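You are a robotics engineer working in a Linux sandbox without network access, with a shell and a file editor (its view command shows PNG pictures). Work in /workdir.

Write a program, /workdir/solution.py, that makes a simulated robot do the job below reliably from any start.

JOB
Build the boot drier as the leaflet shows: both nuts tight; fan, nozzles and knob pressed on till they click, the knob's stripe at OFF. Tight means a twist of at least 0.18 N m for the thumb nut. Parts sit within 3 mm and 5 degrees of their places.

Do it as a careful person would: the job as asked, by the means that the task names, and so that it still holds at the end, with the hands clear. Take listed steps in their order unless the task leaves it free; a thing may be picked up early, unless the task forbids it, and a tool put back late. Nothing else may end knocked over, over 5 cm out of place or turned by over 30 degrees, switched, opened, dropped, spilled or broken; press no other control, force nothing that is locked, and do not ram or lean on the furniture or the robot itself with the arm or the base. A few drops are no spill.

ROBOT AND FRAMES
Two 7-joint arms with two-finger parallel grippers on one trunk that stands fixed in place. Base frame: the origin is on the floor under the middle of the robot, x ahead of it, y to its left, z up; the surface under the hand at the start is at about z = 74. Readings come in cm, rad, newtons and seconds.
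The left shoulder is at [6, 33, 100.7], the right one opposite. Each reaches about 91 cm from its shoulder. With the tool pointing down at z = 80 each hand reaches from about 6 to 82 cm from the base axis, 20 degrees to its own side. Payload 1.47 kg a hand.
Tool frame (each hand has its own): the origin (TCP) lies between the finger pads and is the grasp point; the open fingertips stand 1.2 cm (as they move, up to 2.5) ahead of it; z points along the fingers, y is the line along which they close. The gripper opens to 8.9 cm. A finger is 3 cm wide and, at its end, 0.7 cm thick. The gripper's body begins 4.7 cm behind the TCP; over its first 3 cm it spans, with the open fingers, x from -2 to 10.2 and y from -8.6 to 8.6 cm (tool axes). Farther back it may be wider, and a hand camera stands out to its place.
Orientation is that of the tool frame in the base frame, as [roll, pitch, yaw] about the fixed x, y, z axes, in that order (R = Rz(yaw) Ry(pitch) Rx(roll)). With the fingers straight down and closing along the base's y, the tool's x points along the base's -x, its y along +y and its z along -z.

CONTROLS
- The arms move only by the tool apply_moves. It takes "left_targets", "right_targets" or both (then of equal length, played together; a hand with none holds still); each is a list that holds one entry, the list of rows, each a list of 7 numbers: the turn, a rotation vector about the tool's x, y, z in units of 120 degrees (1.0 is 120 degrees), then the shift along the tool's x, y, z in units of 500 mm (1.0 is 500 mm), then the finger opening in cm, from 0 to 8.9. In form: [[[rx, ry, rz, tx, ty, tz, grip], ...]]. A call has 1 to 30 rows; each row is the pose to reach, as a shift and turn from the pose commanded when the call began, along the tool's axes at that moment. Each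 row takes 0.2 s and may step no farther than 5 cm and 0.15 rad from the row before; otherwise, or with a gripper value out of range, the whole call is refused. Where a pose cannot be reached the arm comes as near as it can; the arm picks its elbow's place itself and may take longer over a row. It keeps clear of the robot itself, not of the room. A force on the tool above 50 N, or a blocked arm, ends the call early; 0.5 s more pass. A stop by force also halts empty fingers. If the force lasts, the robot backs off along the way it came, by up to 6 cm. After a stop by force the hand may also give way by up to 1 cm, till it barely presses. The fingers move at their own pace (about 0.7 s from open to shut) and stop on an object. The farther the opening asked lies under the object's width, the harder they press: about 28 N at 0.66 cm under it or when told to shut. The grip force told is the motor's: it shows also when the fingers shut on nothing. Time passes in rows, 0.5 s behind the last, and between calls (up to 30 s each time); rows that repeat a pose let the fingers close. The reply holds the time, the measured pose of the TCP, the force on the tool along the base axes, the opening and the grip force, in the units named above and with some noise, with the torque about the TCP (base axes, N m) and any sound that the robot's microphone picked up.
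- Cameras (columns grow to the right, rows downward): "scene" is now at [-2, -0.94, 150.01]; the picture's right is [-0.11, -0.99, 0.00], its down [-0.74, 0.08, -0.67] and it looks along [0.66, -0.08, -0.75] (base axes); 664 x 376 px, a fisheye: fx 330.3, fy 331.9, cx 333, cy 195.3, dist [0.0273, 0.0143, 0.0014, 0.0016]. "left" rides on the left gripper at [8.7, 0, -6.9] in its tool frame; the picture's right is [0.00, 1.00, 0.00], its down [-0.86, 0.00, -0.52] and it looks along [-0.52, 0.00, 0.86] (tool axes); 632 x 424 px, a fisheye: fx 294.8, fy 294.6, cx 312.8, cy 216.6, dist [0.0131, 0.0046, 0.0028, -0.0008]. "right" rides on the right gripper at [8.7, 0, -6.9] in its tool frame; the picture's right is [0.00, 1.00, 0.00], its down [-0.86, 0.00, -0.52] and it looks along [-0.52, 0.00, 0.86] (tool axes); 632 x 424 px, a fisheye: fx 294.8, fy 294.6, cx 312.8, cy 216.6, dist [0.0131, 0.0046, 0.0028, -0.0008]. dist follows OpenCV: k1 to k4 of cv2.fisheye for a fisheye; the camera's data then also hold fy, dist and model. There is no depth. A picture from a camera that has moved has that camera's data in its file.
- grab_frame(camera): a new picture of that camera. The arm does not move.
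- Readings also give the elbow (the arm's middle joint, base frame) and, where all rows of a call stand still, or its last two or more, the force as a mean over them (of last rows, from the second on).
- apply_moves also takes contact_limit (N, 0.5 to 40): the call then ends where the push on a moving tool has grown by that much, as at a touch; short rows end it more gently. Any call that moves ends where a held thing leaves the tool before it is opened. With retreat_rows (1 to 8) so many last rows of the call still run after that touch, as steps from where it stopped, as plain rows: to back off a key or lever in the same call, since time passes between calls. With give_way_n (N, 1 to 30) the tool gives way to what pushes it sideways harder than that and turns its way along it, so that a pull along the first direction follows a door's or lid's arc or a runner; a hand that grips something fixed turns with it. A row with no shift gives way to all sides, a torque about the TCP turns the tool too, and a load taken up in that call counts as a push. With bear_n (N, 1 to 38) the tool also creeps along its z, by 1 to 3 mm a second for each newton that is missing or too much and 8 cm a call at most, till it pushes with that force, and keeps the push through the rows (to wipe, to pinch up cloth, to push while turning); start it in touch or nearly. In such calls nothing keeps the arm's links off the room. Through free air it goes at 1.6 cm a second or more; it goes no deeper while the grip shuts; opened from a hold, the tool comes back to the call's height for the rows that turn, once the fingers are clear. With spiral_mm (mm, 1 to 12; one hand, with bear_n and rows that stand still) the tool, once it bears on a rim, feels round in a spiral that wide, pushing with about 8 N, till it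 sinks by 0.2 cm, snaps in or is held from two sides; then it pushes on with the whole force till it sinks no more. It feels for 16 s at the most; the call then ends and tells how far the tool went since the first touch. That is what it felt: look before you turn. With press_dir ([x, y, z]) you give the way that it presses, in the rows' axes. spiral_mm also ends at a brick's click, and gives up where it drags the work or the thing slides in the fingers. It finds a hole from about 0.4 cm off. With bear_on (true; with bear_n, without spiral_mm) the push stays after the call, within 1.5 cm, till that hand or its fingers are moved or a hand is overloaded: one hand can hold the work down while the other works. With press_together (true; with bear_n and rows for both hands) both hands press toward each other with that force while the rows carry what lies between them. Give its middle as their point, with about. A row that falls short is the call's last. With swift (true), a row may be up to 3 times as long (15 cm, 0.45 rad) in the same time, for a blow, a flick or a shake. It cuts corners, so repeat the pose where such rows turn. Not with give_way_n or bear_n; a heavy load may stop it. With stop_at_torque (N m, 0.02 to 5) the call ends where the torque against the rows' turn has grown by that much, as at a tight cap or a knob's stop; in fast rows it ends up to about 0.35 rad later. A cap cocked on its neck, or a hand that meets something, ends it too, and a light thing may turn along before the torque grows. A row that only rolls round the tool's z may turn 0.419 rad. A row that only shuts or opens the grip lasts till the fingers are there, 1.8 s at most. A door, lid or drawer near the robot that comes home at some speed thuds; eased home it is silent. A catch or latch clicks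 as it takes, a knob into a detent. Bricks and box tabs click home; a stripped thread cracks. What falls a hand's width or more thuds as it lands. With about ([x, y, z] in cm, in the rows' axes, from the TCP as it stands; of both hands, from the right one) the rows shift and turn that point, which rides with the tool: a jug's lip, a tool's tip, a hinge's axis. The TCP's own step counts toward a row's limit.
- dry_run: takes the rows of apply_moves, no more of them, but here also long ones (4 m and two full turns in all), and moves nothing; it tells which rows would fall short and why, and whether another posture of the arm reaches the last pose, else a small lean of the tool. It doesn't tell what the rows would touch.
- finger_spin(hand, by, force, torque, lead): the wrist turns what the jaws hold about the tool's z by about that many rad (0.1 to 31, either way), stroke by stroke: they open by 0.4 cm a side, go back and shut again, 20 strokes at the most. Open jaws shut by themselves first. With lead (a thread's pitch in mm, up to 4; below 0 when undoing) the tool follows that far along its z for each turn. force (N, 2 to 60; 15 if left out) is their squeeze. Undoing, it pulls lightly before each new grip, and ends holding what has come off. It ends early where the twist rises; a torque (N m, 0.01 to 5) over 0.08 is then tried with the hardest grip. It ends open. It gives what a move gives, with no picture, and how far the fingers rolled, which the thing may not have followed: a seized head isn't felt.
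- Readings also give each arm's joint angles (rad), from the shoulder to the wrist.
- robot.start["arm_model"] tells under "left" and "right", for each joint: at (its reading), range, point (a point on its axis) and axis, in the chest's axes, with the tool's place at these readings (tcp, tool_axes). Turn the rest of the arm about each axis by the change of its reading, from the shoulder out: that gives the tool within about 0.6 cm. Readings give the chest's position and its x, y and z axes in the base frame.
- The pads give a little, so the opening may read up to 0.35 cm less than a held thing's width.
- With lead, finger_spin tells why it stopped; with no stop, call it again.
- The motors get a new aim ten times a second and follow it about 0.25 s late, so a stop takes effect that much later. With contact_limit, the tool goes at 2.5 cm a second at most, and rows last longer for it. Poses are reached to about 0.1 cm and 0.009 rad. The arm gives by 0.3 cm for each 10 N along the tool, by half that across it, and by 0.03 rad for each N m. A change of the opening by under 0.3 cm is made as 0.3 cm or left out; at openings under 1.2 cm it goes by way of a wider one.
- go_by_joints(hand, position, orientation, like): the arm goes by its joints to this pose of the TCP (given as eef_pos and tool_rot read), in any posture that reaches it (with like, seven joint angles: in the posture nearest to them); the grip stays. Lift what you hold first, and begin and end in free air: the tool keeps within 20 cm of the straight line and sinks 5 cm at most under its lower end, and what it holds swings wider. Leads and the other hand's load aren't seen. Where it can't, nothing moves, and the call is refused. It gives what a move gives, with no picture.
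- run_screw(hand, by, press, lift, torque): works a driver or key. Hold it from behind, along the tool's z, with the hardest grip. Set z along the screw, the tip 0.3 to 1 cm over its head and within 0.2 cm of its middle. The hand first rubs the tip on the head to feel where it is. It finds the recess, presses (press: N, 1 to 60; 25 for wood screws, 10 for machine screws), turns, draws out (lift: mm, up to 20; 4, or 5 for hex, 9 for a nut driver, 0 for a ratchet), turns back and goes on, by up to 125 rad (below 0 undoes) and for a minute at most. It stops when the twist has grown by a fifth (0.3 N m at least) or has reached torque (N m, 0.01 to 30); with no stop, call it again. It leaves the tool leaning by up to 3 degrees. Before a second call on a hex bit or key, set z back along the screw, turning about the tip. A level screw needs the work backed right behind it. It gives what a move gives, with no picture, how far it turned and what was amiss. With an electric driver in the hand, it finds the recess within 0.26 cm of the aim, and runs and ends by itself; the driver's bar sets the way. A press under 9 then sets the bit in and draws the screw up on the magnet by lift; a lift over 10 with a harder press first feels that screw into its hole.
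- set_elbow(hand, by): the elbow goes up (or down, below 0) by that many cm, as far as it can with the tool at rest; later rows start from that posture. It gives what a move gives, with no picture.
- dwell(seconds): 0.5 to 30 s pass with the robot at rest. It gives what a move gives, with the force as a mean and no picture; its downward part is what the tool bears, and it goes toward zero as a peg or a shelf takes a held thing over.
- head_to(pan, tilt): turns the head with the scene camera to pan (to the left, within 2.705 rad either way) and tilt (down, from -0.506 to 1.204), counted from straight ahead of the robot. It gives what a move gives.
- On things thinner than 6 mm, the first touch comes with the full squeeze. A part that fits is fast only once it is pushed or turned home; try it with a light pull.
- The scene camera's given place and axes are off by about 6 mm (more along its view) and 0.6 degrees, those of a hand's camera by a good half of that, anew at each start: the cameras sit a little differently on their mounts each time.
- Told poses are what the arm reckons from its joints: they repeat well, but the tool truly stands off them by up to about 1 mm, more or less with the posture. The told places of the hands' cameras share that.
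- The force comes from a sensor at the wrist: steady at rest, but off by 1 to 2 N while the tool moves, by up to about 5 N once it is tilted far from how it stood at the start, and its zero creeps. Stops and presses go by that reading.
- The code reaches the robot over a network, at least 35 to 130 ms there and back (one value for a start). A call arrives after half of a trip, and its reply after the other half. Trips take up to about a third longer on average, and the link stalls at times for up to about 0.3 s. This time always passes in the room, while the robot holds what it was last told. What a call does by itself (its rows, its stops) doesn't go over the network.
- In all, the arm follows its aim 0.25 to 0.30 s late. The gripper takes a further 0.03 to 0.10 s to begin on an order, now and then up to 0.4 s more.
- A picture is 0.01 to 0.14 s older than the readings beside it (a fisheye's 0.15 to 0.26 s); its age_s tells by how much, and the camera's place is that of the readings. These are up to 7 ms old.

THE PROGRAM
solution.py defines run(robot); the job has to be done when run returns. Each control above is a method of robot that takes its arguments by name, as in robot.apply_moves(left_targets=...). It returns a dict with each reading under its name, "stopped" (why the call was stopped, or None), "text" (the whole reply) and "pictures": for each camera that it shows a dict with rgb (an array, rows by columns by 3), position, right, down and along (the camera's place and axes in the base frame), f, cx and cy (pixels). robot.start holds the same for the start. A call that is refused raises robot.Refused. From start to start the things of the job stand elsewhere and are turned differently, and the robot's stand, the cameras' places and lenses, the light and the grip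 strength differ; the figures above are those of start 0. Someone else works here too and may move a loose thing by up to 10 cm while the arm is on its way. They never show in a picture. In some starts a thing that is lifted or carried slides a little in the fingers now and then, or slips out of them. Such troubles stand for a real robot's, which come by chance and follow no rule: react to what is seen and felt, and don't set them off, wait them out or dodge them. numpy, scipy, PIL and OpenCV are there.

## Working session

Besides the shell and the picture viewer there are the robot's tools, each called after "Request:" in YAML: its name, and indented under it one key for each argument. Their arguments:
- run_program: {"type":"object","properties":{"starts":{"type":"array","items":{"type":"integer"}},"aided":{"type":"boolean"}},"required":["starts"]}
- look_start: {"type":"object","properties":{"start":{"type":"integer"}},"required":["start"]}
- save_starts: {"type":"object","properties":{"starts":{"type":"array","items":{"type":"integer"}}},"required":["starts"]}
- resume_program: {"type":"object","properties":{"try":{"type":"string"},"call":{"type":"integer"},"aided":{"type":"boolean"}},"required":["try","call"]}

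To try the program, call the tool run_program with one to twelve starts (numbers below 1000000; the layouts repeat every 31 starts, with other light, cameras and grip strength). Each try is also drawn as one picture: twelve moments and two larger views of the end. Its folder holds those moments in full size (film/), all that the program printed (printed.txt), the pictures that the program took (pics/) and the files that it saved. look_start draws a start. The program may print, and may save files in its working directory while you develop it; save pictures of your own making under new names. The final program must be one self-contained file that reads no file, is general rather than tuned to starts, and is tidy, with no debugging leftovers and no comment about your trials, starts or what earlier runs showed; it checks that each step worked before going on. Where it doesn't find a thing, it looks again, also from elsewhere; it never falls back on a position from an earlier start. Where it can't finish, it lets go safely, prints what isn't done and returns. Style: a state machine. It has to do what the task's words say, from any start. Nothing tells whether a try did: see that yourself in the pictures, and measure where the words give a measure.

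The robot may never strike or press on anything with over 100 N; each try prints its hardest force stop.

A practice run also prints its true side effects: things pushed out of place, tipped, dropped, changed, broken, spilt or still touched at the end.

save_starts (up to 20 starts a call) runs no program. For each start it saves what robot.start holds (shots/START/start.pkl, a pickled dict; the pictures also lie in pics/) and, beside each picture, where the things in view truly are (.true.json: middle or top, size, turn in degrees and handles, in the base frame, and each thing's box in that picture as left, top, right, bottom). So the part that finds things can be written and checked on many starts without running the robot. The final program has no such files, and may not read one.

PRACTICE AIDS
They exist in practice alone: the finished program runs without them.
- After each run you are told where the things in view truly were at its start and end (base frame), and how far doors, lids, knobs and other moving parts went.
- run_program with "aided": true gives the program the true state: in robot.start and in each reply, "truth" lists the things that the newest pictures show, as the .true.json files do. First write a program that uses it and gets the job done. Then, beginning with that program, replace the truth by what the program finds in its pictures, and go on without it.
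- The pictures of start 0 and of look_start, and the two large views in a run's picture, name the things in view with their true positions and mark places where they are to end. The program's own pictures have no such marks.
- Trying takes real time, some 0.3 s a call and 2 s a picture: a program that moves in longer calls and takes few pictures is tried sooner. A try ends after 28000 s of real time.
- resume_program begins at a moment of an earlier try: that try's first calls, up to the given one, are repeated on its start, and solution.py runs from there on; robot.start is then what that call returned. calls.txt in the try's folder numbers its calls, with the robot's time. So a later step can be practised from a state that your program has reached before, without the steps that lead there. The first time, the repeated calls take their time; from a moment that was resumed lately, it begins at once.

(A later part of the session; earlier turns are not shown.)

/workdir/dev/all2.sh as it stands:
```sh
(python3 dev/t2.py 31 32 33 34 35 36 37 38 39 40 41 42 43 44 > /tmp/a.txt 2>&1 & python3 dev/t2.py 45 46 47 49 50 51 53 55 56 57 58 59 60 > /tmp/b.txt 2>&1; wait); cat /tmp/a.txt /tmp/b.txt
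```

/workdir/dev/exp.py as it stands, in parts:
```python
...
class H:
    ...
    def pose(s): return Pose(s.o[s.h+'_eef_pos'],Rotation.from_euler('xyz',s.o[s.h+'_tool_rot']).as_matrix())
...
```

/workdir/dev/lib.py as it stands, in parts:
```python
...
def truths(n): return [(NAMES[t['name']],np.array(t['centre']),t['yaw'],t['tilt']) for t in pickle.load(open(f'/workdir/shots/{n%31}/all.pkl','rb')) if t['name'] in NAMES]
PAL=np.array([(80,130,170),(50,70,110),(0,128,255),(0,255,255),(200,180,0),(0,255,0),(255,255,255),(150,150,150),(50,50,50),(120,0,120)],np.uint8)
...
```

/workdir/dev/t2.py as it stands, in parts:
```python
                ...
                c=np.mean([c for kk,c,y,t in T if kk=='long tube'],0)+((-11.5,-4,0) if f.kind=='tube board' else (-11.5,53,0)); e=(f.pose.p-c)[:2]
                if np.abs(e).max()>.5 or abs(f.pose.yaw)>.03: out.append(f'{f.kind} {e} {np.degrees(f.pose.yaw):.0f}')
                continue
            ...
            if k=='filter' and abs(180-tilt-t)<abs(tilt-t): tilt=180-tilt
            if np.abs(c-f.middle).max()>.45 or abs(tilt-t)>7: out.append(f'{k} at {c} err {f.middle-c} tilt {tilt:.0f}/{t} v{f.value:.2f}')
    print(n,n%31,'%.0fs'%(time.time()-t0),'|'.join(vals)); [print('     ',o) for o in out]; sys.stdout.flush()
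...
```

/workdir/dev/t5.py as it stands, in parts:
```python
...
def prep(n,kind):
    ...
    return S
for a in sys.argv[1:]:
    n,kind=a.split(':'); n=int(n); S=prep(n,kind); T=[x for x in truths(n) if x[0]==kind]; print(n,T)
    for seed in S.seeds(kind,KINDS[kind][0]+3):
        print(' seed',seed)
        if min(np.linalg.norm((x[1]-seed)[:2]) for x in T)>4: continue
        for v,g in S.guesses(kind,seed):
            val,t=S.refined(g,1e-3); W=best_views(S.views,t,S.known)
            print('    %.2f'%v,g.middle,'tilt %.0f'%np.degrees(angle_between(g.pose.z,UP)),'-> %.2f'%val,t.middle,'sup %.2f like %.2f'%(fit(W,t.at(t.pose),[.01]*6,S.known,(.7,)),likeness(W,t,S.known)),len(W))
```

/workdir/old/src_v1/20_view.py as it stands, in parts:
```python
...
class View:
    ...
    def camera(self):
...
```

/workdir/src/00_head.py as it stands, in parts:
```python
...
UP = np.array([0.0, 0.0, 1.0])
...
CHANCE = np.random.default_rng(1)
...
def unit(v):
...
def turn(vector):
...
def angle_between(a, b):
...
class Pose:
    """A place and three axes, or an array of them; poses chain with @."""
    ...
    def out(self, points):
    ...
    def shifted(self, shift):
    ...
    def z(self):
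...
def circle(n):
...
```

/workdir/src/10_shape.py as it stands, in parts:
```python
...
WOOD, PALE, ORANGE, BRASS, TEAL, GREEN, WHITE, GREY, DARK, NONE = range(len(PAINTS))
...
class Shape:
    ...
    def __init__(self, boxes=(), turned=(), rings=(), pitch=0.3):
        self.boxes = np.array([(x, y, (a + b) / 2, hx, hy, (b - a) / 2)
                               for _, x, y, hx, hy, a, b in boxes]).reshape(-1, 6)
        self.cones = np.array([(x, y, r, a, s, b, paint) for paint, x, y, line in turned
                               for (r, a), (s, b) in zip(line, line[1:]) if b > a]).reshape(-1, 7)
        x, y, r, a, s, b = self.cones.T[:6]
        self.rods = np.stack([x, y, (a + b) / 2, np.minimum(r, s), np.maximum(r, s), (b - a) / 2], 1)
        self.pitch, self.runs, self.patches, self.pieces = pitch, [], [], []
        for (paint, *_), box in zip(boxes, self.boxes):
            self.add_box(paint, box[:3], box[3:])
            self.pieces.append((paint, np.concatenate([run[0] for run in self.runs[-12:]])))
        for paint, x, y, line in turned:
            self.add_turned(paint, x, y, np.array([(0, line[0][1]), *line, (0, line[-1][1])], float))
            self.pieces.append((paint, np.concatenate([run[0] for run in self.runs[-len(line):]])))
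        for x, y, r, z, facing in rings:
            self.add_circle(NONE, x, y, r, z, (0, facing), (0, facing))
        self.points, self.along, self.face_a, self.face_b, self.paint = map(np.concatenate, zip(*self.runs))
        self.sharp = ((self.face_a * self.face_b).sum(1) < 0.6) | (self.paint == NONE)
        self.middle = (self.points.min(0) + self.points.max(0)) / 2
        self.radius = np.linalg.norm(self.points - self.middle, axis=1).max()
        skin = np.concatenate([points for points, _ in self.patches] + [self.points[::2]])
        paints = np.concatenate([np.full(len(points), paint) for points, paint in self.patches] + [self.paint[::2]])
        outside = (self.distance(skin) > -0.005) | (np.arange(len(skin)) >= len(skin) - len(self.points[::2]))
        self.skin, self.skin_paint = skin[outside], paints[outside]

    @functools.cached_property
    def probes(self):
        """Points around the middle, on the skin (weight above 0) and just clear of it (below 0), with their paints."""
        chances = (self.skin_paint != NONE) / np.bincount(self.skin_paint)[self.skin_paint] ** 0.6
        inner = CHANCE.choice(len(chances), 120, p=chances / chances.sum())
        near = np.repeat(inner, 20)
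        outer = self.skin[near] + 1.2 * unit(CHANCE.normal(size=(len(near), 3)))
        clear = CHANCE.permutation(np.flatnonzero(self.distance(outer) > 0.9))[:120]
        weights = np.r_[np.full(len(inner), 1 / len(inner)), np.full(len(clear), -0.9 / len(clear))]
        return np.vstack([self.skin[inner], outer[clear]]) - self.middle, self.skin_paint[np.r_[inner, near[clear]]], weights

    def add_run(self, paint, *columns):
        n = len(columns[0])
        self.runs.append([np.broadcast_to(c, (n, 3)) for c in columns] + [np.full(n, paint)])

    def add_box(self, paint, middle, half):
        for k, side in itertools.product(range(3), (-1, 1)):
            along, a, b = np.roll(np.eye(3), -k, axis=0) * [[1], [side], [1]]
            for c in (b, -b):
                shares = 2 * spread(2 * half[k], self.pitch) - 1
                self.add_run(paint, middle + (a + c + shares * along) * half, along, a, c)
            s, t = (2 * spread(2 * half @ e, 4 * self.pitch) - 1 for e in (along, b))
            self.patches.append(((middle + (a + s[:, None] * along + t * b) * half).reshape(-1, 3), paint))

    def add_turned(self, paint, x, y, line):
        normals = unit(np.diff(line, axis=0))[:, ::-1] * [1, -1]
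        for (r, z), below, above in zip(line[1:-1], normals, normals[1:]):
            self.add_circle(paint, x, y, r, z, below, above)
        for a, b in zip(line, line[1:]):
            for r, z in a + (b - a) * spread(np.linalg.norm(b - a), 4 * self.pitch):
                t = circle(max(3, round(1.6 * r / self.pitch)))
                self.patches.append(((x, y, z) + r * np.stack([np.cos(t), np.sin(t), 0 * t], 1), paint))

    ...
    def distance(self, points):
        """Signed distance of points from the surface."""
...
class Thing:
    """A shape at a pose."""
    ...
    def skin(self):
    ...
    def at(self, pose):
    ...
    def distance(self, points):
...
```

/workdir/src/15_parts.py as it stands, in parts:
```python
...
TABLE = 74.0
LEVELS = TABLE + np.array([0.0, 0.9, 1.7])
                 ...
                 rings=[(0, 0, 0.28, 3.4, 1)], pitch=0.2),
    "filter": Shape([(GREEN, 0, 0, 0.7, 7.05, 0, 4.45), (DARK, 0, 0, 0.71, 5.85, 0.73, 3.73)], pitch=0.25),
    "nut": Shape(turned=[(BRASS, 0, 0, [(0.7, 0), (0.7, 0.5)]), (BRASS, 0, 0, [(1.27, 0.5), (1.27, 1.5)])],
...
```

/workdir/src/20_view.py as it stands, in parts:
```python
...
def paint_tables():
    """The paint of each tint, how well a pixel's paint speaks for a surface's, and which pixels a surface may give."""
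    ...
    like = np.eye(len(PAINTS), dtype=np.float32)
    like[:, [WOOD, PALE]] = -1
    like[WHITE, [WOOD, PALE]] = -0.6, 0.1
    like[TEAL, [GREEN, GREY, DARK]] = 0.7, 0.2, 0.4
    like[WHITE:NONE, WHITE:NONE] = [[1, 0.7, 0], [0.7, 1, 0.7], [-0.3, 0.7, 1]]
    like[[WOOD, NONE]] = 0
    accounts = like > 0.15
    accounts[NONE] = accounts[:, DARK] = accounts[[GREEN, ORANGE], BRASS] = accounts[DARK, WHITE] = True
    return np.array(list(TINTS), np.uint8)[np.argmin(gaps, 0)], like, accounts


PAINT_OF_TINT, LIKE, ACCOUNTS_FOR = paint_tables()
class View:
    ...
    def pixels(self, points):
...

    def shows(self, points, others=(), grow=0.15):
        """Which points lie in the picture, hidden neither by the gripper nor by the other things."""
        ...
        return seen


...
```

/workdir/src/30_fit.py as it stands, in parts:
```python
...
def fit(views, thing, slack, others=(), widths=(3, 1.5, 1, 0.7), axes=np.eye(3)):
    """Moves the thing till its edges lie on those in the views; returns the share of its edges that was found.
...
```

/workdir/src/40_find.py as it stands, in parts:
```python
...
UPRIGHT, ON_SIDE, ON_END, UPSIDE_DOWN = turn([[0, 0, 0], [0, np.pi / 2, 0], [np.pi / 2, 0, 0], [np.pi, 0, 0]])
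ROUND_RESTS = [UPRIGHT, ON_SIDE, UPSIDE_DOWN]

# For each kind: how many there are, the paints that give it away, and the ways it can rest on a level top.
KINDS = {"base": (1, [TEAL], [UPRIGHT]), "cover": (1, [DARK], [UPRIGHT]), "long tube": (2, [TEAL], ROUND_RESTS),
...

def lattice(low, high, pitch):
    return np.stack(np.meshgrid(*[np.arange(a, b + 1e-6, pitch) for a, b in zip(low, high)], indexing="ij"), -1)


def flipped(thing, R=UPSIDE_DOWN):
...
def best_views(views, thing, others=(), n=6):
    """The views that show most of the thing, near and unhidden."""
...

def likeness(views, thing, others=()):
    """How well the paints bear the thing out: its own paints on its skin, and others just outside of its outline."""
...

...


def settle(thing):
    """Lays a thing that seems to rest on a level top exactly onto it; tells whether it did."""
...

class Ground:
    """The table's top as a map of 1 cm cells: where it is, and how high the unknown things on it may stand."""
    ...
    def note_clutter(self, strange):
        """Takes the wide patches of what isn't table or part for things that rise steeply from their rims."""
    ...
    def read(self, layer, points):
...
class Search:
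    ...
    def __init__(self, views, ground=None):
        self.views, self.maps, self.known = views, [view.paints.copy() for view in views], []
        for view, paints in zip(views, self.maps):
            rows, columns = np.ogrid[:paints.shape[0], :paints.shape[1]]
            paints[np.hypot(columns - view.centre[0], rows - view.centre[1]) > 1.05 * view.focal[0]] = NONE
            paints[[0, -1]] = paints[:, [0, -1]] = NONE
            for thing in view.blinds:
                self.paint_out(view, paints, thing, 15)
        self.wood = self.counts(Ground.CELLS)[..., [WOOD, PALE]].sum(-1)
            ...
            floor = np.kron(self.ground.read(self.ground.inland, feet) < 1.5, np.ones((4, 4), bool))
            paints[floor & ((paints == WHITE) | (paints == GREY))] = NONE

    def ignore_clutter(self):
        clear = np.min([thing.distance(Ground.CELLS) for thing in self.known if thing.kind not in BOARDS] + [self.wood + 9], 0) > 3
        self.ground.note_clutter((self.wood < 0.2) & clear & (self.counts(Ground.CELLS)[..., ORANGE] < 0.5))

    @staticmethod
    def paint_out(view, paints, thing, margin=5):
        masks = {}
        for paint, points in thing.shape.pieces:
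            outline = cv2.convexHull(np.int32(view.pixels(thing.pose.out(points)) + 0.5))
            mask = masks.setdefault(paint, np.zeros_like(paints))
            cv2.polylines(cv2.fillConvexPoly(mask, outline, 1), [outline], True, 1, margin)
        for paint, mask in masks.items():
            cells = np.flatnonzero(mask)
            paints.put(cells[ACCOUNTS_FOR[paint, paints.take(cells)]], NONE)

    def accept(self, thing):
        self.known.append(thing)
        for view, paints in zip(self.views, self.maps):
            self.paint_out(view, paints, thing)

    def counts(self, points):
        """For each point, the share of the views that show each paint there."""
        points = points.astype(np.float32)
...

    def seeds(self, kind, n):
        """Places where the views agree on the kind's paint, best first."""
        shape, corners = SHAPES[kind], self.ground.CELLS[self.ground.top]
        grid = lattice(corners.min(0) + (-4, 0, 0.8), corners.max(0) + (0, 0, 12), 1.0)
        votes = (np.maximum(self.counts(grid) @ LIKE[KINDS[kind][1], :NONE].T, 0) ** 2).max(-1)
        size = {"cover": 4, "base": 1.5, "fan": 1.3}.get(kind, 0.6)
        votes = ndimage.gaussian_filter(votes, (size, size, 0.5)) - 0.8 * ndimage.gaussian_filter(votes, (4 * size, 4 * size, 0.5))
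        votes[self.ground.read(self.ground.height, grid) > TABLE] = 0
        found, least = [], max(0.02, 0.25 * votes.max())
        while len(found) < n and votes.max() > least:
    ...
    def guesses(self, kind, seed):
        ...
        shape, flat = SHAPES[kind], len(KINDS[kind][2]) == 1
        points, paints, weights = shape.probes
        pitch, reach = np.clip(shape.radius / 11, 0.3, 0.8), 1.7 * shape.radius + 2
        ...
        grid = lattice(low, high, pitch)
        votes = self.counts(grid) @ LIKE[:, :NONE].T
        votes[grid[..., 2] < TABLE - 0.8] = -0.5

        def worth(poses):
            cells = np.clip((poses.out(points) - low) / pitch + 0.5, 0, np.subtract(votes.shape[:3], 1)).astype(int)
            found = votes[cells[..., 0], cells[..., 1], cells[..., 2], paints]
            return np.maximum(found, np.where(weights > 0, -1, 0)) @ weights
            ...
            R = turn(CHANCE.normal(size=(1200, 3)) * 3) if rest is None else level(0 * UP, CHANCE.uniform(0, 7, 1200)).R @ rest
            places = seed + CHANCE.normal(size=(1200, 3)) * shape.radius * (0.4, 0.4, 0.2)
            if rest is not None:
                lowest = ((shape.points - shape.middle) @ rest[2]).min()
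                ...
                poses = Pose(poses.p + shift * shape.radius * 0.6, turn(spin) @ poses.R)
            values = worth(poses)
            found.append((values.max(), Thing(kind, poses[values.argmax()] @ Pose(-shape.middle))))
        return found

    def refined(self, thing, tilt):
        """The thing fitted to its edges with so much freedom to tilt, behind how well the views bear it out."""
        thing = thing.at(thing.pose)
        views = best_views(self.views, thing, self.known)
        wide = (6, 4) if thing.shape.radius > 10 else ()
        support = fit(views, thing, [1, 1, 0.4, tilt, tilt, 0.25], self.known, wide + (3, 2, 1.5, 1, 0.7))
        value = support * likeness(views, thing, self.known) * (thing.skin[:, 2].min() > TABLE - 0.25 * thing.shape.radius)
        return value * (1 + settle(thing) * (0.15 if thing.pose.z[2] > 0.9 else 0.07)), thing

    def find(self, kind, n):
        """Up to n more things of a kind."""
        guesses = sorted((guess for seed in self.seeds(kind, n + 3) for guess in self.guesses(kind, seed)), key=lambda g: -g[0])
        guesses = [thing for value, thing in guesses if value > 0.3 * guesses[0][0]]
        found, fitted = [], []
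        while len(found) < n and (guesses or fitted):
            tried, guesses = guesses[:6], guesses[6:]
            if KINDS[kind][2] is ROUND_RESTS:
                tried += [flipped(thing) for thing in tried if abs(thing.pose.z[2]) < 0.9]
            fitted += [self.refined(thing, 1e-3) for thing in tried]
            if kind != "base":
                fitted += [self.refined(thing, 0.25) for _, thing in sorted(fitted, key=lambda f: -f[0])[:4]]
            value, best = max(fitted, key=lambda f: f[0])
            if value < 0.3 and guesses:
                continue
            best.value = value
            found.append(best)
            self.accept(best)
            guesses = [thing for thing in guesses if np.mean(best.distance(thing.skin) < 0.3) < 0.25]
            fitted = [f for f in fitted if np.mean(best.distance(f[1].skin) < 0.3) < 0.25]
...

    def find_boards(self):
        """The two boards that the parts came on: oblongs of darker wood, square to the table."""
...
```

```bash
cd /workdir && python3 - <<'EOF'
s=open('/workdir/src/10_shape.py').read()
a=s.index('    @functools.cached_property\n    def probes'); b=s.index('    def add_run')
s=s[:a]+'''    @functools.cached_property
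    def probes(self):
        """Points about the middle: on the skin, with weights above 0, and just clear of it, with weights below 0."""
        inner = CHANCE.choice(self.skin, 100)
        outer = CHANCE.choice(self.skin, 2000) + 1.2 * unit(CHANCE.normal(size=(2000, 3)))
        outer = outer[self.distance(outer) > 0.9][:100]
        return np.vstack([inner, outer]) - self.middle, np.r_[np.full(100, 0.01), np.full(len(outer), -0.5 / len(outer))]

'''+s[b:]
s=s.replace("""        skin = np.concatenate([points for points, _ in self.patches] + [self.points[::2]])
        paints = np.concatenate([np.full(len(points), paint) for points, paint in self.patches] + [self.paint[::2]])
        outside = (self.distance(skin) > -0.005) | (np.arange(len(skin)) >= len(skin) - len(self.points[::2]))
        self.skin, self.skin_paint = skin[outside], paints[outside]
""","""        self.skin = np.concatenate(self.patches + [self.points[::2]])
""")
s=s.replace("self.patches.append(((middle + (a + s[:, None] * along + t * b) * half).reshape(-1, 3), paint))","self.patches.append((middle + (a + s[:, None] * along + t * b) * half).reshape(-1, 3))")
s=s.replace("self.patches.append(((x, y, z) + r * np.stack([np.cos(t), np.sin(t), 0 * t], 1), paint))","self.patches.append((x, y, z) + r * np.stack([np.cos(t), np.sin(t), 0 * t], 1))")
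open('/workdir/src/10_shape.py','w').write(s)
s=open('/workdir/src/15_parts.py').read()
s=s.replace("[(GREEN, 0, 0, 0.7, 7.05, 0, 4.45), (DARK, 0, 0, 0.71, 5.85, 0.73, 3.73)], pitch","[(GREEN, 0, 0, 0.7, 7.05, 0, 4.45)] + [(DARK, x, 0, 0.01, 5.85, 0.73, 3.73) for x in (-0.7, 0.7)],\n                    pitch")
open('/workdir/src/15_parts.py','w').write(s)
s=open('/workdir/src/20_view.py').read()
s=s.replace("accounts[NONE] = accounts[:, DARK] = accounts[[GREEN, ORANGE], BRASS] = accounts[DARK, WHITE] = True","accounts[NONE] = accounts[:, [GREY, DARK]] = accounts[[GREEN, ORANGE], BRASS] = accounts[DARK, WHITE] = True")
s=s.replace("""    def shows(self""",'''    def drawn(self, thing, border):
        """A window of the picture around the thing, and in it the thing's paints on a ground of WOOD."""
        pieces = [(paint, thing.pose.out(points)) for paint, points in thing.shape.pieces]
        pieces.sort(key=lambda piece: -np.linalg.norm(piece[1].mean(0) - self.camera.p))
        outlines = [cv2.convexHull(np.int32(16 * self.pixels(points))) for _, points in pieces]
        corners = np.concatenate(outlines)[:, 0] // 16
        low = np.clip(corners.min(0) - border, 0, self.size - 1)
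        high = np.clip(corners.max(0) + border, low + 1, self.size)
        canvas = np.full((high - low)[::-1], WOOD, np.uint8)
        for (paint, _), outline in zip(pieces, outlines):
            cv2.fillConvexPoly(canvas, np.int32(outline - 16 * low), paint, shift=4)
        return np.s_[low[1]:high[1], low[0]:high[0]], canvas

    def shows(self''')
open('/workdir/src/20_view.py','w').write(s)

s=open('/workdir/src/40_find.py').read()
a=s.index('def likeness'); b=s.index('def settle')
s=s[:a]+s[b:]
a=s.index('# For each kind'); b=s.index('def lattice')
s=s[:a]+'''# For each kind: how many there are, the paints that it shows, and the ways it can rest on a level top.
KINDS = {"base": (1, [TEAL, WHITE], [UPRIGHT]), "cover": (1, [DARK], [UPRIGHT]),
         "long tube": (2, [TEAL, DARK], ROUND_RESTS), "fan": (1, [ORANGE], ROUND_RESTS),
         "filter": (2, [GREEN, DARK], [UPRIGHT, ON_SIDE, ON_END]), "nozzle": (4, [ORANGE], ROUND_RESTS),
         "short tube": (2, [WHITE, DARK], ROUND_RESTS), "nut": (2, [BRASS], ROUND_RESTS), "knob": (1, [DARK], ROUND_RESTS)}
BOARDS = ("tube board", "cover board")


def swollen(mask, by):
    return cv2.dilate(np.uint8(mask), cv2.getStructuringElement(cv2.MORPH_ELLIPSE, (2 * by + 1,) * 2)) > 0


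'''+s[b:]
s=s.replace("""            for thing in view.blinds:
                self.paint_out(view, paints, thing, 15)""","""            for thing in view.blinds:
                self.paint_out(view, paints, thing, 7)""")
s=s.replace("""            paints[floor & ((paints == WHITE) | (paints == GREY))] = NONE""","""            _, blobs, sizes, _ = cv2.connectedComponentsWithStats(np.uint8(floor & (paints == DARK)))
            paints[floor & (paints >= WHITE) & (sizes[blobs, cv2.CC_STAT_AREA] > 900)] = NONE""")
a=s.index('    @staticmethod'); b=s.index('    def accept')
s=s[:a]+'''    @staticmethod
    def paint_out(view, paints, thing, margin=3):
        window, canvas = view.drawn(thing, margin)
        for paint in {paint for paint, _ in thing.shape.pieces}:
            paints[window][swollen(canvas == paint, margin) & ACCOUNTS_FOR[paint, paints[window]]] = NONE

    def likeness(self, thing):
        """How well the thing's paints fill its outlines in the views, and end there."""
        gain, area = 0.0, 1.0
        for view, paints in zip(self.views, self.maps):
            window, canvas = view.drawn(thing, 8)
            inside, seen = canvas != WOOD, paints[window]
            beyond = seen[swollen(inside, 7) & ~swollen(inside, 1)]
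            gain += np.maximum(LIKE[canvas[inside], seen[inside]], -0.3).sum()
            area += np.where(seen[inside] == NONE, 0.15, 1).sum() + np.isin(beyond, KINDS[thing.kind][1]).sum()
        return max(gain, 0) / area

'''+s[b:]
s=s.replace("""    def seeds(self, kind, n):""",'''    def votes(self, kind, points):
        """How far the views agree that each point may lie in a thing of this kind."""
        first, *others = KINDS[kind][1]
        return self.counts(points) @ np.max([LIKE[first], *np.minimum(LIKE[others], 0.7)], 0)[:NONE]

    def seeds(self, kind, n):''')
s=s.replace("votes = (np.maximum(self.counts(grid) @ LIKE[KINDS[kind][1], :NONE].T, 0) ** 2).max(-1)","votes = np.maximum(self.votes(kind, grid), 0) ** 2")
s=s.replace('size = {"cover": 4, "base": 1.5, "fan": 1.3}','size = {"cover": 4, "base": 5, "fan": 1.3}')
s=s.replace("points, paints, weights = shape.probes","points, weights = shape.probes")
s=s.replace("votes = self.counts(grid) @ LIKE[:, :NONE].T\n","votes = self.votes(kind, grid)\n")
s=s.replace("cells[..., 2], paints]","cells[..., 2]]")
s=s.replace("""            values = worth(poses)
            found.append((values.max(), Thing(kind, poses[values.argmax()] @ Pose(-shape.middle))))
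""","""            thing = Thing(kind, poses[worth(poses).argmax()] @ Pose(-shape.middle))
            if kind == "base":
                found += [flipped(thing, turn(yaw * UP)) for yaw in circle(4)]
            elif KINDS[kind][2] is ROUND_RESTS and abs(thing.pose.z[2]) < 0.99:
                found += [thing, flipped(thing)]
            else:
                found += [thing.at(thing.pose.shifted(z * UP)) for z in LEVELS - thing.skin[:, 2].min()] if rest is not None else [thing]
""")
a=s.index('    def refined'); b=s.index('    def find_boards')
s=s[:a]+'''    def refined(self, thing, tilt):
        """The thing fitted to its edges with so much freedom to tilt, behind how well the views bear it out."""
        thing = thing.at(thing.pose)
        views = best_views(self.views, thing, self.known)
        wide = (6, 4) if thing.shape.radius > 10 else ()
        support = fit(views, thing, [1, 1, 0.2 + tilt, tilt, tilt, 0.25], self.known, wide + (3, 2, 1.5, 1, 0.7))
        likely = 1 + settle(thing) * (0.1 if thing.pose.z[2] > 0.9 else 0.05)
        return support ** 0.5 * self.likeness(thing) * likely * (thing.skin[:, 2].min() > TABLE - 0.2 * thing.shape.radius), thing

    def find(self, kind, n):
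        """Up to n more things of a kind."""
        guesses = [guess for seed in self.seeds(kind, n + 4) for guess in self.guesses(kind, seed)]
        guesses.sort(key=lambda guess: -self.likeness(guess))
        found, fitted = [], []
        while len(found) < n and (guesses or fitted):
            tried, guesses = guesses[:7], guesses[7:]
            fitted += [self.refined(thing, 1e-3) for thing in tried]
            if kind != "base":
                fitted += [self.refined(thing, 0.25) for _, thing in sorted(fitted, key=lambda f: -f[0])[:3]]
            value, best = max(fitted, key=lambda f: f[0])
            best.value = value
            found.append(best)
            self.accept(best)
            guesses = [thing for thing in guesses if np.mean(best.distance(thing.skin) < 0.3) < 0.25]
            fitted = [f for f in fitted if np.mean(best.distance(f[1].skin) < 0.3) < 0.25]
        return found

'''+s[b:]
open('/workdir/src/40_find.py','w').write(s)
s=open('/workdir/dev/t2.py').read()
s=s.replace("if np.abs(c-f.middle).max()>.45 or abs(tilt-t)>7","if np.abs(c-f.middle).max()>(.7 if k in('nut','knob') else .45) or abs(tilt-t)>7 and k not in('nut','knob')")
s=s.replace("np.abs(e).max()>.5 or abs(f.pose.yaw)>.03","np.abs(e).max()>1.5 or abs(f.pose.yaw)>.06")
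open('/workdir/dev/t2.py','w').write(s)
EOF
sh dev/all2.sh
```

```text
31 0 39s bae 69|cor 75|bod 61 64|loe 56 54|fan 66|fir 64 61|noe 89 83 83 82|she 68 33|nut 35 30|knb 41
32 1 38s bae 74|cor 83|bod 53 65|loe 52 50|fan 64|fir 65 63|noe 83 79 78 82|she 48 42|nut 67 64|knb 29
      cover board [0.11 0.61] 5
      long tube at [ 69.  -23.5  82.5] err [ 0.03  0.02 -0.9 ] tilt 180/0 v0.50
      fan at [49.8 17.4 76.6] err [ 0.22 -0.07 -0.9 ] tilt 0/0 v0.65
      knob at [ 56.4 -45.6  75. ] err [ 27.9  103.1    8.62] tilt 39/0 v0.30
33 2 41s bae 67|cor 74|bod 59 61|loe 44 26|fan 73|fir 54 02|noe 77 75 78 75|she 46 28|nut 59 45|knb 36
      cover board [-0.25  1.2 ] -4
      long tube at [64.  -8.5 82.5] err [-24.95  63.79  -5.41] tilt 90/0 v0.27
      filter at [47.6 46.6 77.1] err [-15.99 -86.66   6.18] tilt 83/0 v0.02
      short tube at [ 38.  -26.7  80. ] err [16.4  46.25 -2.57] tilt 94/0 v0.47
      short tube at [ 52.9 -32.6  79.1] err [32.3  47.83 -3.65] tilt 101/0 v0.29
34 3 41s bae 72|cor 77|bod 57 63|loe 51 49|fan 66|fir 61 59|noe 78 77 78 71|she 50 49|nut 59 59|knb 23
      cover board [0.34 1.95] -1
      knob at [ 47.4 -47.6  75. ] err [ 18.32 104.67  10.79] tilt 108/0 v0.23
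35 4 41s bae 70|cor 77|bod 61 66|loe 52 44|fan 69|fir 58 48|noe 86 81 79 82|she 51 50|nut 54 57|knb 41
      long tube at [ 64.  -13.5  82.5] err [ 0.06  0.05 -0.9 ] tilt 180/0 v0.44
36 5 38s bae 74|cor 81|bod 63 62|loe 57 12|fan 67|fir 64 59|noe 80 78 77 78|she 51 46|nut 66 56|knb 39
      long tube at [ 69.  -25.5  82.5] err [-42.24  -4.    -6.21] tilt 90/0 v0.12
37 6 34s bae 72|cor 77|bod 58 56|loe 54 46|fan 61|fir 63 60|noe 81 81 81 71|she 53 40|nut 64 50|knb 13
      long tube at [ 74.  -18.5  82.5] err [ 0.12 -0.03 -0.9 ] tilt 180/0 v0.46
      knob at [ 60.  -43.2  75. ] err [-18.07  39.74  10.33] tilt 94/0 v0.14
38 7 38s bae 68|cor 75|bod 58 59|loe 48 48|fan 64|fir 57 50|noe 79 77 74 74|she 36 46|nut 60 53|knb 39
      nozzle at [ 48.7 -10.9  76.4] err [0.09 0.01 0.9 ] tilt 0/180 v0.74
      short tube at [ 48.1 -42.2  79.1] err [ 26.5  -18.64  -3.71] tilt 90/0 v0.36
39 8 41s bae 72|cor 78|bod 58 66|loe 51 44|fan 68|fir 56 55|noe 82 80 78 65|she 37 51|nut 63 58|knb 39
      long tube at [ 64.  -18.5  82.5] err [ 0.18  0.01 -0.9 ] tilt 180/0 v0.45
      short tube at [ 56.3 -41.2  79.1] err [ 14.9  -19.6   -4.19] tilt 90/0 v0.38
40 9 39s bae 72|cor 75|bod 59 64|loe 48 44|fan 64|fir 57 41|noe 86 82 79 78|she 43 35|nut 63 56|knb 41
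      long tube at [ 64.  -18.5  82.5] err [ 0.17  0.04 -0.9 ] tilt 180/0 v0.45
      short tube at [ 57.  -18.5  80. ] err [-11.3   26.31  -4.37] tilt 108/0 v0.44
      short tube at [ 63.  -36.1  80. ] err [ 10.43 -24.82  -5.3 ] tilt 90/0 v0.35
41 10 37s bae 66|cor 77|bod 59 62|loe 44 41|fan 62|fir 56 47|noe 83 75 76 69|she 33 44|nut 68 56|knb 39
      long tube at [ 59.  -23.5  82.5] err [-0.13 -0.01 -0.9 ] tilt 180/0 v0.41
      fan at [39.  17.7 76.6] err [ 0.12 -0.22 -0.9 ] tilt 0/0 v0.63
      short tube at [ 48.4 -49.   79.1] err [ 13.73 -16.85  -3.71] tilt 90/0 v0.33
42 11 37s bae 73|cor 78|bod 60 65|loe 52 51|fan 66|fir 59 50|noe 87 81 82 73|she 52 51|nut 62 62|knb 40
43 12 41s bae 70|cor 81|bod 59 45|loe 49 48|fan 67|fir 46 46|noe 70 73 69 73|she 44 31|nut 62 45|knb 37
      filter at [31.2 38.6 77.1] err [ 0.33 -0.08  0.83] tilt 0/0 v0.47
      short tube at [ 52.  -13.5  80. ] err [30.06 28.49 -4.61] tilt 90/0 v0.31
      knob at [ 41.3 -36.2  75. ] err [56.77 64.23  6.62] tilt 141/0 v0.37
44 13 40s bae 70|cor 77|bod 58 56|loe 52 50|fan 66|fir 59 51|noe 81 83 76 76|she 46 40|nut 63 54|knb 45
45 14 40s bae 73|cor 79|bod 61 60|loe 54 53|fan 67|fir 56 56|noe 79 78 77 79|she 38 51|nut 70 66|knb 27
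      cover board [-0.55  0.42] -5
      short tube at [ 57.  -18.5  80. ] err [ 14.1  -42.45  -5.03] tilt 92/0 v0.38
46 15 37s bae 73|cor 80|bod 64 57|loe 56 47|fan 69|fir 66 64|noe 81 78 82 78|she 54 50|nut 46 58|knb 31
      long tube at [ 79.  -13.5  82.5] err [ 0.11 -0.08 -0.9 ] tilt 180/0 v0.48
      knob at [ 58.5 -37.8  75. ] err [ 34.4  107.58   0.91] tilt 180/0 v0.32
47 16 42s bae 75|cor 83|bod 59 62|loe 57 46|fan 71|fir 64 59|noe 83 83 80 67|she 43 38|nut 66 59|knb 31
      long tube at [ 69.  -28.5  82.5] err [-0.12  0.13 -0.9 ] tilt 180/0 v0.46
      short tube at [ 41.8 -47.9  80. ] err [15.55 48.83 -3.73] tilt 114/0 v0.44
      short tube at [ 65.9 -52.1  79.1] err [11.54 85.68 -3.71] tilt 90/0 v0.38
49 18 41s bae 73|cor 81|bod 58 65|loe 52 45|fan 74|fir 73 67|noe 87 86 78 68|she 74 48|nut 66 64|knb 16
      knob at [ 59.9 -52.6  75. ] err [-18.12  46.59  10.  ] tilt 90/0 v0.16
50 19 40s bae 74|cor 79|bod 48 62|loe 56 23|fan 64|fir 66 03|noe 83 82 81 87|she 64 51|nut 68 60|knb 20
      long tube at [ 74.  -13.5  82.5] err [-25.75  61.95  -6.21] tilt 90/0 v0.23
      filter at [57.5 40.  77.1] err [-23.15 -82.1    5.81] tilt 53/0 v0.03
      knob at [ 55.4 -37.9  75. ] err [-14.15  33.02   0.38] tilt 90/0 v0.20
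51 20 38s bae 73|cor 76|bod 56 60|loe 52 51|fan 68|fir 65 56|noe 81 81 79 79|she 73 73|nut 56 30|knb 21
      nut at [ 68.5 -48.8  74.7] err [13.66 -2.62  0.05] tilt 0/0 v0.31
      knob at [ 50.7 -47.8  75. ] err [ 36.22 104.4   10.2 ] tilt 75/0 v0.21
53 22 33s bae 78|cor 81|bod 61 67|loe 56 52|fan 68|fir 69 65|noe 88 88 86 84|she 54 34|nut 70 65|knb 36
      long tube at [ 74.  -23.5  82.5] err [ 0.05  0.03 -0.9 ] tilt 180/0 v0.53
      short tube at [ 66.9 -16.9  79.1] err [20.27 56.86 -2.01] tilt 90/0 v0.35
55 24 36s bae 75|cor 80|bod 56 62|loe 53 53|fan 72|fir 63 62|noe 88 85 80 76|she 55 51|nut 61 56|knb 11
      knob at [ 52.3 -32.6  75. ] err [ 22.21 106.95   0.58] tilt 137/0 v0.12
56 25 41s bae 68|cor 08|bod 58 65|loe 49 47|fan 69|fir 57 51|noe 83 82 80 63|she 25 22|nut 65 58|knb 35
      cover at [59.8 31.3 76.9] err [-1.25 -3.06  0.25] tilt 0/7 v0.08
      short tube at [ 37.9 -41.5  80. ] err [50.45 36.94 -4.61] tilt 90/0 v0.26
      short tube at [ 37.9 -41.5  80. ] err [51.17 36.3   0.1 ] tilt 174/0 v0.23
      knob at [ 56.9 -44.4  75.9] err [ 7.17 64.97  0.83] tilt 157/0 v0.36
57 26 38s bae 72|cor 76|bod 56 52|loe 51 26|fan 71|fir 61 00|noe 80 78 72 80|she 58 45|nut 67 63|knb 28
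      cover board [-0.5  -1.53] -3
      long tube at [ 79.  -28.5  82.5] err [-23.27  53.07  -5.41] tilt 90/0 v0.27
      filter at [62.2 23.6 77.1] err [ 0.42 -0.31  3.95] tilt 90/0 v0.00
      short tube at [ 72.  -28.5  80. ] err [-14.77  24.11  -4.28] tilt 110/0 v0.45
      knob at [ 56.1 -50.6  75. ] err [ 6.41 -2.02  6.94] tilt 102/0 v0.28
58 27 37s bae 63|cor 07|bod 59 28|loe 52 53|fan 71|fir 63 22|noe 86 79 78 70|she 74 32|nut 64 62|knb 25
      cover at [68.8 35.2 77.1] err [ 21.96 -11.59   0.05] tilt 0/0 v0.08
      cover board [0.16 4.68] 5
      filter at [43.4 33.6 74.7] err [-1.73 -0.14  0.48] tilt 0/90 v0.23
      short tube at [69.3 -7.7 75.4] err [18.19 19.1   0.23] tilt 76/90 v0.32
      knob at [ 53.3 -41.9  75. ] err [11.12 66.39  1.46] tilt 120/0 v0.26
59 28 35s bae 75|cor 81|bod 59 65|loe 54 44|fan 70|fir 65 65|noe 84 82 81 71|she 49 33|nut 60 48|knb 26
      long tube at [ 69.  -13.5  82.5] err [0.2  0.04 0.  ] tilt 180/0 v0.45
      short tube at [ 62.  -20.5  80. ] err [30.16 33.75 -0.39] tilt 145/0 v0.33
      knob at [ 51.1 -38.2  75. ] err [ 37.59 107.71   1.93] tilt 142/0 v0.26
60 29 40s bae 79|cor 83|bod 62 69|loe 56 48|fan 70|fir 67 61|noe 86 84 83 84|she 57 44|nut 58 28|knb 40
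      long tube at [ 74.  -18.5  82.5] err [ 0.07 -0.05 -0.9 ] tilt 180/0 v0.49
```

```bash
cd /workdir && python3 - <<'EOF'
s=open('/workdir/src/20_view.py').read()
s=s.replace("""    like[WHITE, [WOOD, PALE]] = -0.6, 0.1
""","""    like[WHITE, [WOOD, PALE]] = -0.6, 0.1
    like[DARK, PALE] = 0
""")
open('/workdir/src/20_view.py','w').write(s)
s=open('/workdir/src/40_find.py').read()
a=s.index('        for view, paints in zip(views, self.maps):\n            rays'); b=s.index('    @staticmethod')
s=s[:a]+'''
    def ignore_clutter(self):
        """Once base and cover are accounted for, what else is wide is no part: the floor, the leaflet, a cloth."""
        clear = np.min([thing.distance(Ground.CELLS) for thing in self.known if thing.kind not in BOARDS], 0) > 3
        self.ground.note_clutter((self.wood < 0.2) & clear & (self.counts(Ground.CELLS)[..., ORANGE] < 0.5))
        for view, paints in zip(self.views, self.maps):
            for group, widest in (([WHITE, GREY], 150), ([DARK], 100), ([BRASS], 30)):
                _, blobs, sizes, _ = cv2.connectedComponentsWithStats(np.uint8(np.isin(paints, group)))
                wide = sizes[:, cv2.CC_STAT_AREA] * ((view.camera.p[2] - TABLE) / view.focal[0]) ** 2 > widest
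                paints[wide[blobs] & (blobs > 0)] = NONE

'''+s[b:]
s=s.replace("np.where(seen[inside] == NONE, 0.15, 1)","np.where(seen[inside] == NONE, 0.4, 1)")
s=s.replace("""        grid = lattice(corners.min(0) + (-4, 0, 0.8), corners.max(0) + (0, 0, 12), 1.0)
        votes = np.maximum(self.votes(kind, grid), 0) ** 2
""","""        grid = lattice(corners.min(0) + (-2, 0, 0.8), corners.max(0) + (0, 0, 4 if kind in ("base", "cover") else 11), 1.0)
        votes = np.maximum(self.votes(kind, grid), 0) ** 2
""")
s=s.replace('size = {"cover": 4, "base": 5, "fan": 1.3}','size = {"cover": 4, "base": 4, "fan": 1.3}')
s=s.replace("""        votes[self.ground.read(self.ground.height, grid) > TABLE] = 0
        found, least = [], max(0.02, 0.25 * votes.max())""","""        votes[self.ground.read(swollen(np.maximum.accumulate(self.ground.height) > TABLE, 1), grid)] = 0
        found, least = [], max(0.02, 0.1 * votes.max())""")
s=s.replace("""            places = seed + CHANCE.normal(size=(1200, 3)) * shape.radius * (0.4, 0.4, 0.2)
""","""            places = seed - np.einsum("nij,nj->ni", R, CHANCE.choice(shape.skin, 1200) - shape.middle) + CHANCE.normal(size=(1200, 3)) / 2
""")
a=s.index('            if kind == "base":\n                found +='); b=s.index('        return found\n\n    def refined')
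s=s[:a]+'''            if kind == "base":
                return [flipped(thing, turn(yaw * UP)) for yaw in circle(4)]
            ways = [thing, flipped(thing)] if KINDS[kind][2] is ROUND_RESTS else [thing]
            lifts = [0] if rest is None else LEVELS - thing.skin[:, 2].min()
            found += [way.at(way.pose.shifted(lift * UP)) for way in ways for lift in lifts]
'''+s[b:]
s=s.replace("""        return support ** 0.5 * self.likeness(thing) * likely * (thing.skin[:, 2].min() > TABLE - 0.2 * thing.shape.radius), thing""",
"""        return support ** 0.5 * self.likeness(thing) * likely, thing""")
s=s.replace("""        return max(gain, 0) / area
""","""        skin = thing.skin
        sunk = skin[:, 2] < TABLE - 0.3
        for other in self.known:
            sunk |= other.distance(np.maximum(skin, (TABLE + 0.45) * UP - 999 * (1 - UP))) < -0.3
        return max(gain, 0) / area * (1 - sunk.mean())
""")
s=s.replace('"""How well the thing\'s paints fill its outlines in the views, and end there."""','"""How well the thing\'s paints fill its outlines in the views and end there, with it sunk into nothing."""')
open('/workdir/src/40_find.py','w').write(s)
EOF
sh dev/all2.sh
```

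```text
31 0 37s bae 67|cor 76|bod 61 65|loe 49 47|fan 63|fir 61 47|noe 86 82 78 76|she 46 31|nut 41 34|knb 46
      short tube at [ 60.  -15.2  78.6] err [-0.11  0.28 -0.67] tilt 69/58 v0.47
32 1 44s bae 73|cor 83|bod 53 63|loe 51 49|fan 40|fir 62 61|noe 80 76 75 75|she 42 40|nut 65 58|knb 40
      cover board [0.11 0.62] 5
      fan at [49.8 17.4 76.6] err [ 0.15  0.08 -2.64] tilt 180/0 v0.40
33 2 42s bae 65|cor 74|bod 58 63|loe 40 38|fan 71|fir 50 42|noe 73 76 73 70|she 31 18|nut 55 43|knb 49
      cover board [-0.24  1.17] -4
34 3 40s bae 70|cor 77|bod 57 63|loe 44 42|fan 64|fir 57 50|noe 75 74 68 64|she 46 40|nut 54 53|knb 27
      cover board [0.34 1.95] -1
      knob at [ 47.4 -47.6  75. ] err [ 35.92 104.93   9.16] tilt 139/0 v0.28
35 4 39s bae 67|cor 76|bod 61 66|loe 45 45|fan 61|fir 54 44|noe 84 76 75 77|she 48 43|nut 56 55|knb 55
36 5 37s bae 72|cor 81|bod 63 62|loe 54 52|fan 66|fir 62 57|noe 79 76 78 73|she 47 46|nut 62 54|knb 44
37 6 41s bae 71|cor 78|bod 59 56|loe 51 49|fan 59|fir 61 59|noe 80 77 76 70|she 50 40|nut 64 49|knb 29
38 7 40s bae 64|cor 75|bod 58 60|loe 42 41|fan 62|fir 55 47|noe 75 71 69 68|she 39 29|nut 59 51|knb 53
      nozzle at [ 48.7 -10.9  76.4] err [0.09 0.01 0.9 ] tilt 0/180 v0.68
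39 8 38s bae 70|cor 77|bod 58 66|loe 44 44|fan 60|fir 54 48|noe 76 72 72 63|she 42 34|nut 60 55|knb 51
40 9 37s bae 71|cor 75|bod 59 64|loe 47 45|fan 63|fir 55 38|noe 84 75 74 72|she 47 46|nut 60 53|knb 49
41 10 41s bae 64|cor 76|bod 59 65|loe 39 38|fan 61|fir 55 40|noe 80 73 63 62|she 35 18|nut 64 42|knb 52
      short tube at [ 52.  -23.5  80. ] err [-24.48  31.76   1.13] tilt 173/0 v0.19
42 11 41s bae 71|cor 78|bod 60 64|loe 45 43|fan 64|fir 56 45|noe 84 77 78 66|she 49 44|nut 61 59|knb 46
43 12 42s bae 68|cor 79|bod 59 45|loe 46 43|fan 62|fir 39 36|noe 68 68 62 64|she 40 30|nut 57 37|knb 34
44 13 36s bae 69|cor 76|bod 58 56|loe 45 43|fan 63|fir 57 46|noe 78 79 73 72|she 38 38|nut 58 51|knb 47
45 14 36s bae 72|cor 78|bod 60 60|loe 47 45|fan 62|fir 53 49|noe 75 75 74 74|she 42 27|nut 69 63|knb 37
      cover board [-0.55  0.42] -5
46 15 45s bae 73|cor 80|bod 64 58|loe 50 45|fan 65|fir 66 62|noe 78 81 80 74|she 50 46|nut 57 56|knb 34
47 16 42s bae 73|cor 82|bod 59 62|loe 49 48|fan 68|fir 62 57|noe 81 80 79 57|she 09 09|nut 62 58|knb 46
      short tube at [ 41.8 -47.9  80. ] err [-5.86 32.45 -4.61] tilt 90/0 v0.10
      short tube at [ 41.8 -47.9  80. ] err [15.66 48.92 -3.4 ] tilt 129/0 v0.10
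49 18 41s bae 72|cor 82|bod 58 66|loe 52 50|fan 72|fir 68 65|noe 87 84 72 60|she 74 45|nut 63 64|knb 37
50 19 37s bae 73|cor 80|bod 48 62|loe 54 50|fan 59|fir 65 51|noe 81 85 79 78|she 58 51|nut 67 58|knb 44
      fan at [45.8 27.  76.5] err [ 0.54 -0.11  0.1 ] tilt 0/13 v0.59
51 20 37s bae 73|cor 77|bod 56 60|loe 50 47|fan 68|fir 63 54|noe 78 77 74 75|she 72 69|nut 54 27|knb 26
53 22 40s bae 77|cor 81|bod 61 67|loe 56 53|fan 67|fir 67 62|noe 88 84 83 82|she 53 34|nut 70 62|knb 50
55 24 40s bae 75|cor 80|bod 56 65|loe 51 48|fan 71|fir 60 57|noe 85 84 76 71|she 46 43|nut 52 55|knb 44
56 25 38s bae 66|cor 71|bod 58 64|loe 43 39|fan 67|fir 56 49|noe 81 79 76 52|she 14 14|nut 49 61|knb 52
      short tube at [ 37.9 -41.5  80. ] err [-5.53 37.48 -0.1 ] tilt 163/0 v0.15
      short tube at [ 37.9 -41.5  80. ] err [-5.25 35.56  0.81] tilt 159/0 v0.14
57 26 36s bae 72|cor 77|bod 54 53|loe 50 47|fan 70|fir 61 59|noe 75 73 71 76|she 54 36|nut 62 61|knb 25
      cover board [-0.47 -1.58] -3
58 27 41s bae 69|cor 81|bod 59 33|loe 50 49|fan 67|fir 68 17|noe 86 76 73 62|she 75 44|nut 63 61|knb 30
      cover board [0.1  5.39] 5
      filter at [43.4 33.6 74.7] err [1.77 0.39 3.23] tilt 0/90 v0.18
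59 28 41s bae 75|cor 81|bod 57 65|loe 51 47|fan 67|fir 66 63|noe 81 80 77 68|she 45 26|nut 60 46|knb 31
60 29 41s bae 78|cor 83|bod 62 69|loe 54 53|fan 66|fir 65 57|noe 86 81 80 79|she 49 42|nut 55 28|knb 57
```

```bash
cd /workdir && python3 - <<'EOF'
s=open('dev/t5.py').read()
a=s.index('for a in sys.argv')
s=s[:a]+'''rows=[]
for a in sys.argv[1:]:
    n,kind=a.split(':'); n=int(n); S=prep(n,kind); T=[x for x in truths(n) if x[0]==kind]; print(n,T)
    seeds=S.seeds(kind,KINDS[kind][0]+4); print(' seeds',*seeds)
    for seed in seeds:
        if min(np.linalg.norm((x[1]-seed)[:2]) for x in T)>4: continue
        G=sorted([(S.likeness(g),g) for g in S.guesses(kind,seed)],key=lambda x:-x[0])
        for v,g in G[:3]:
            val,t=S.refined(g,1e-3); W=best_views(S.views,t,S.known)
            print('    %.2f'%v,g.middle,'tilt %.0f'%np.degrees(angle_between(g.pose.z,UP)),'-> %.2f'%val,t.middle,'sup %.2f like %.2f'%(fit(W,t.at(t.pose),[.01]*6,S.known,(.7,)),S.likeness(t)),len(W))
    for x in T:
        I=sorted(range(12),key=lambda i:np.linalg.norm(S.views[i].camera.p-x[1]))[:8]
        rows.append(np.hstack([cv2.getRectSubPix(im,(110,110),tuple(map(float,S.views[i].pixels(x[1])))) for i in I for im in ((255*(S.views[i].rgb[...,::-1]/255.)**.75).astype(np.uint8),PAL[S.maps[i]])]))
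cv2.imwrite('pics/a.png',np.vstack(rows))
'''
open('dev/t5.py','w').write(s)
EOF
python3 dev/t5.py "41:short tube" "47:short tube" "56:short tube" 34:knob 32:fan 58:filter
```

```text
41 [('short tube', array([ 48.4, -49. ,  79.1]), -12.0, 0), ('short tube', array([ 52. , -23.5,  80. ]), -90.0, 0)]
 seeds [ 51.  -24.   81.8] [ 40.  -10.   77.8] [41.   5.  78.8] [40.  -4.  77.8] [41.   9.  76.8] [25.   6.  74.8]
    0.39 [ 51.81 -23.58  80.  ] tilt 0 -> 0.35 [ 51.92 -23.56  80.  ] sup 0.66 like 0.40 6
    0.39 [ 51.83 -23.67  80.  ] tilt 0 -> 0.35 [ 51.93 -23.56  80.  ] sup 0.66 like 0.40 6
    0.32 [ 51.81 -23.58  80.8 ] tilt 0 -> 0.35 [ 51.93 -23.53  80.  ] sup 0.66 like 0.39 6
47 [('short tube', array([ 41.8, -47.9,  80. ]), 92.0, 0), ('short tube', array([ 65.9, -52.1,  79.1]), 117.0, 0)]
 seeds [57.   0.  76.8] [43.  -7.  84.8] [49.   0.  78.8] [61.   0.  76.8] [ 43.  -11.   83.8] [42.   0.  76.8]
56 [('short tube', array([ 37.9, -41.5,  80. ]), 151.0, 0), ('short tube', array([ 46.6, -52.6,  79.1]), 62.0, 0)]
 seeds [ 54.  -18.   76.8] [ 39.  -13.   74.8] [ 47.  -16.   76.8] [ 57.  -45.   75.8] [ 31.  -26.   74.8] [30.  -5.  74.8]
34 [('knob', array([ 47.4, -47.6,  75. ]), -78.0, 0)]
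 seeds [ 48.  -48.   74.8] [66.  58.  83.8] [83.  57.  84.8] [86.  59.  80.8] [ 31.  -26.   82.8]
    0.35 [ 47.58 -47.5   75.36] tilt 91 -> 0.23 [ 47.45 -47.49  74.98] sup 0.53 like 0.32 6
    0.34 [ 47.51 -47.78  75.01] tilt 180 -> 0.30 [ 47.47 -47.57  75.01] sup 0.68 like 0.35 6
    0.34 [ 47.65 -47.65  75.38] tilt 90 -> 0.22 [ 47.45 -47.6   74.89] sup 0.51 like 0.30 6
32 [('fan', array([49.8, 17.4, 76.6]), -85.0, 0)]
 seeds [50.  17.  75.8] [ 50.  -38.   75.8] [ 42.  -23.   75.8] [ 54.  -27.   76.8] [ 57.  -20.   77.8]
    0.86 [49.88 17.58 76.6 ] tilt 0 -> 0.32 [50.02 17.33 75.7 ] sup 0.48 like 0.41 6
    0.84 [49.83 17.23 76.6 ] tilt 0 -> 0.32 [50.03 17.33 75.7 ] sup 0.48 like 0.41 6
    0.76 [49.83 17.23 77.4 ] tilt 0 -> 0.38 [50.02 17.36 76.12] sup 0.46 like 0.54 6
58 [('filter', array([43.4, 33.6, 74.7]), 7.0, 90), ('filter', array([57.6, 35.9, 77.1]), 5.0, 0)]
 seeds [44.  27.  74.8] [ 53.  -42.   74.8] [ 67.  -42.   83.8] [40.  -4.  74.8] [ 40.  -33.   76.8] [40.  10.  74.8]
```

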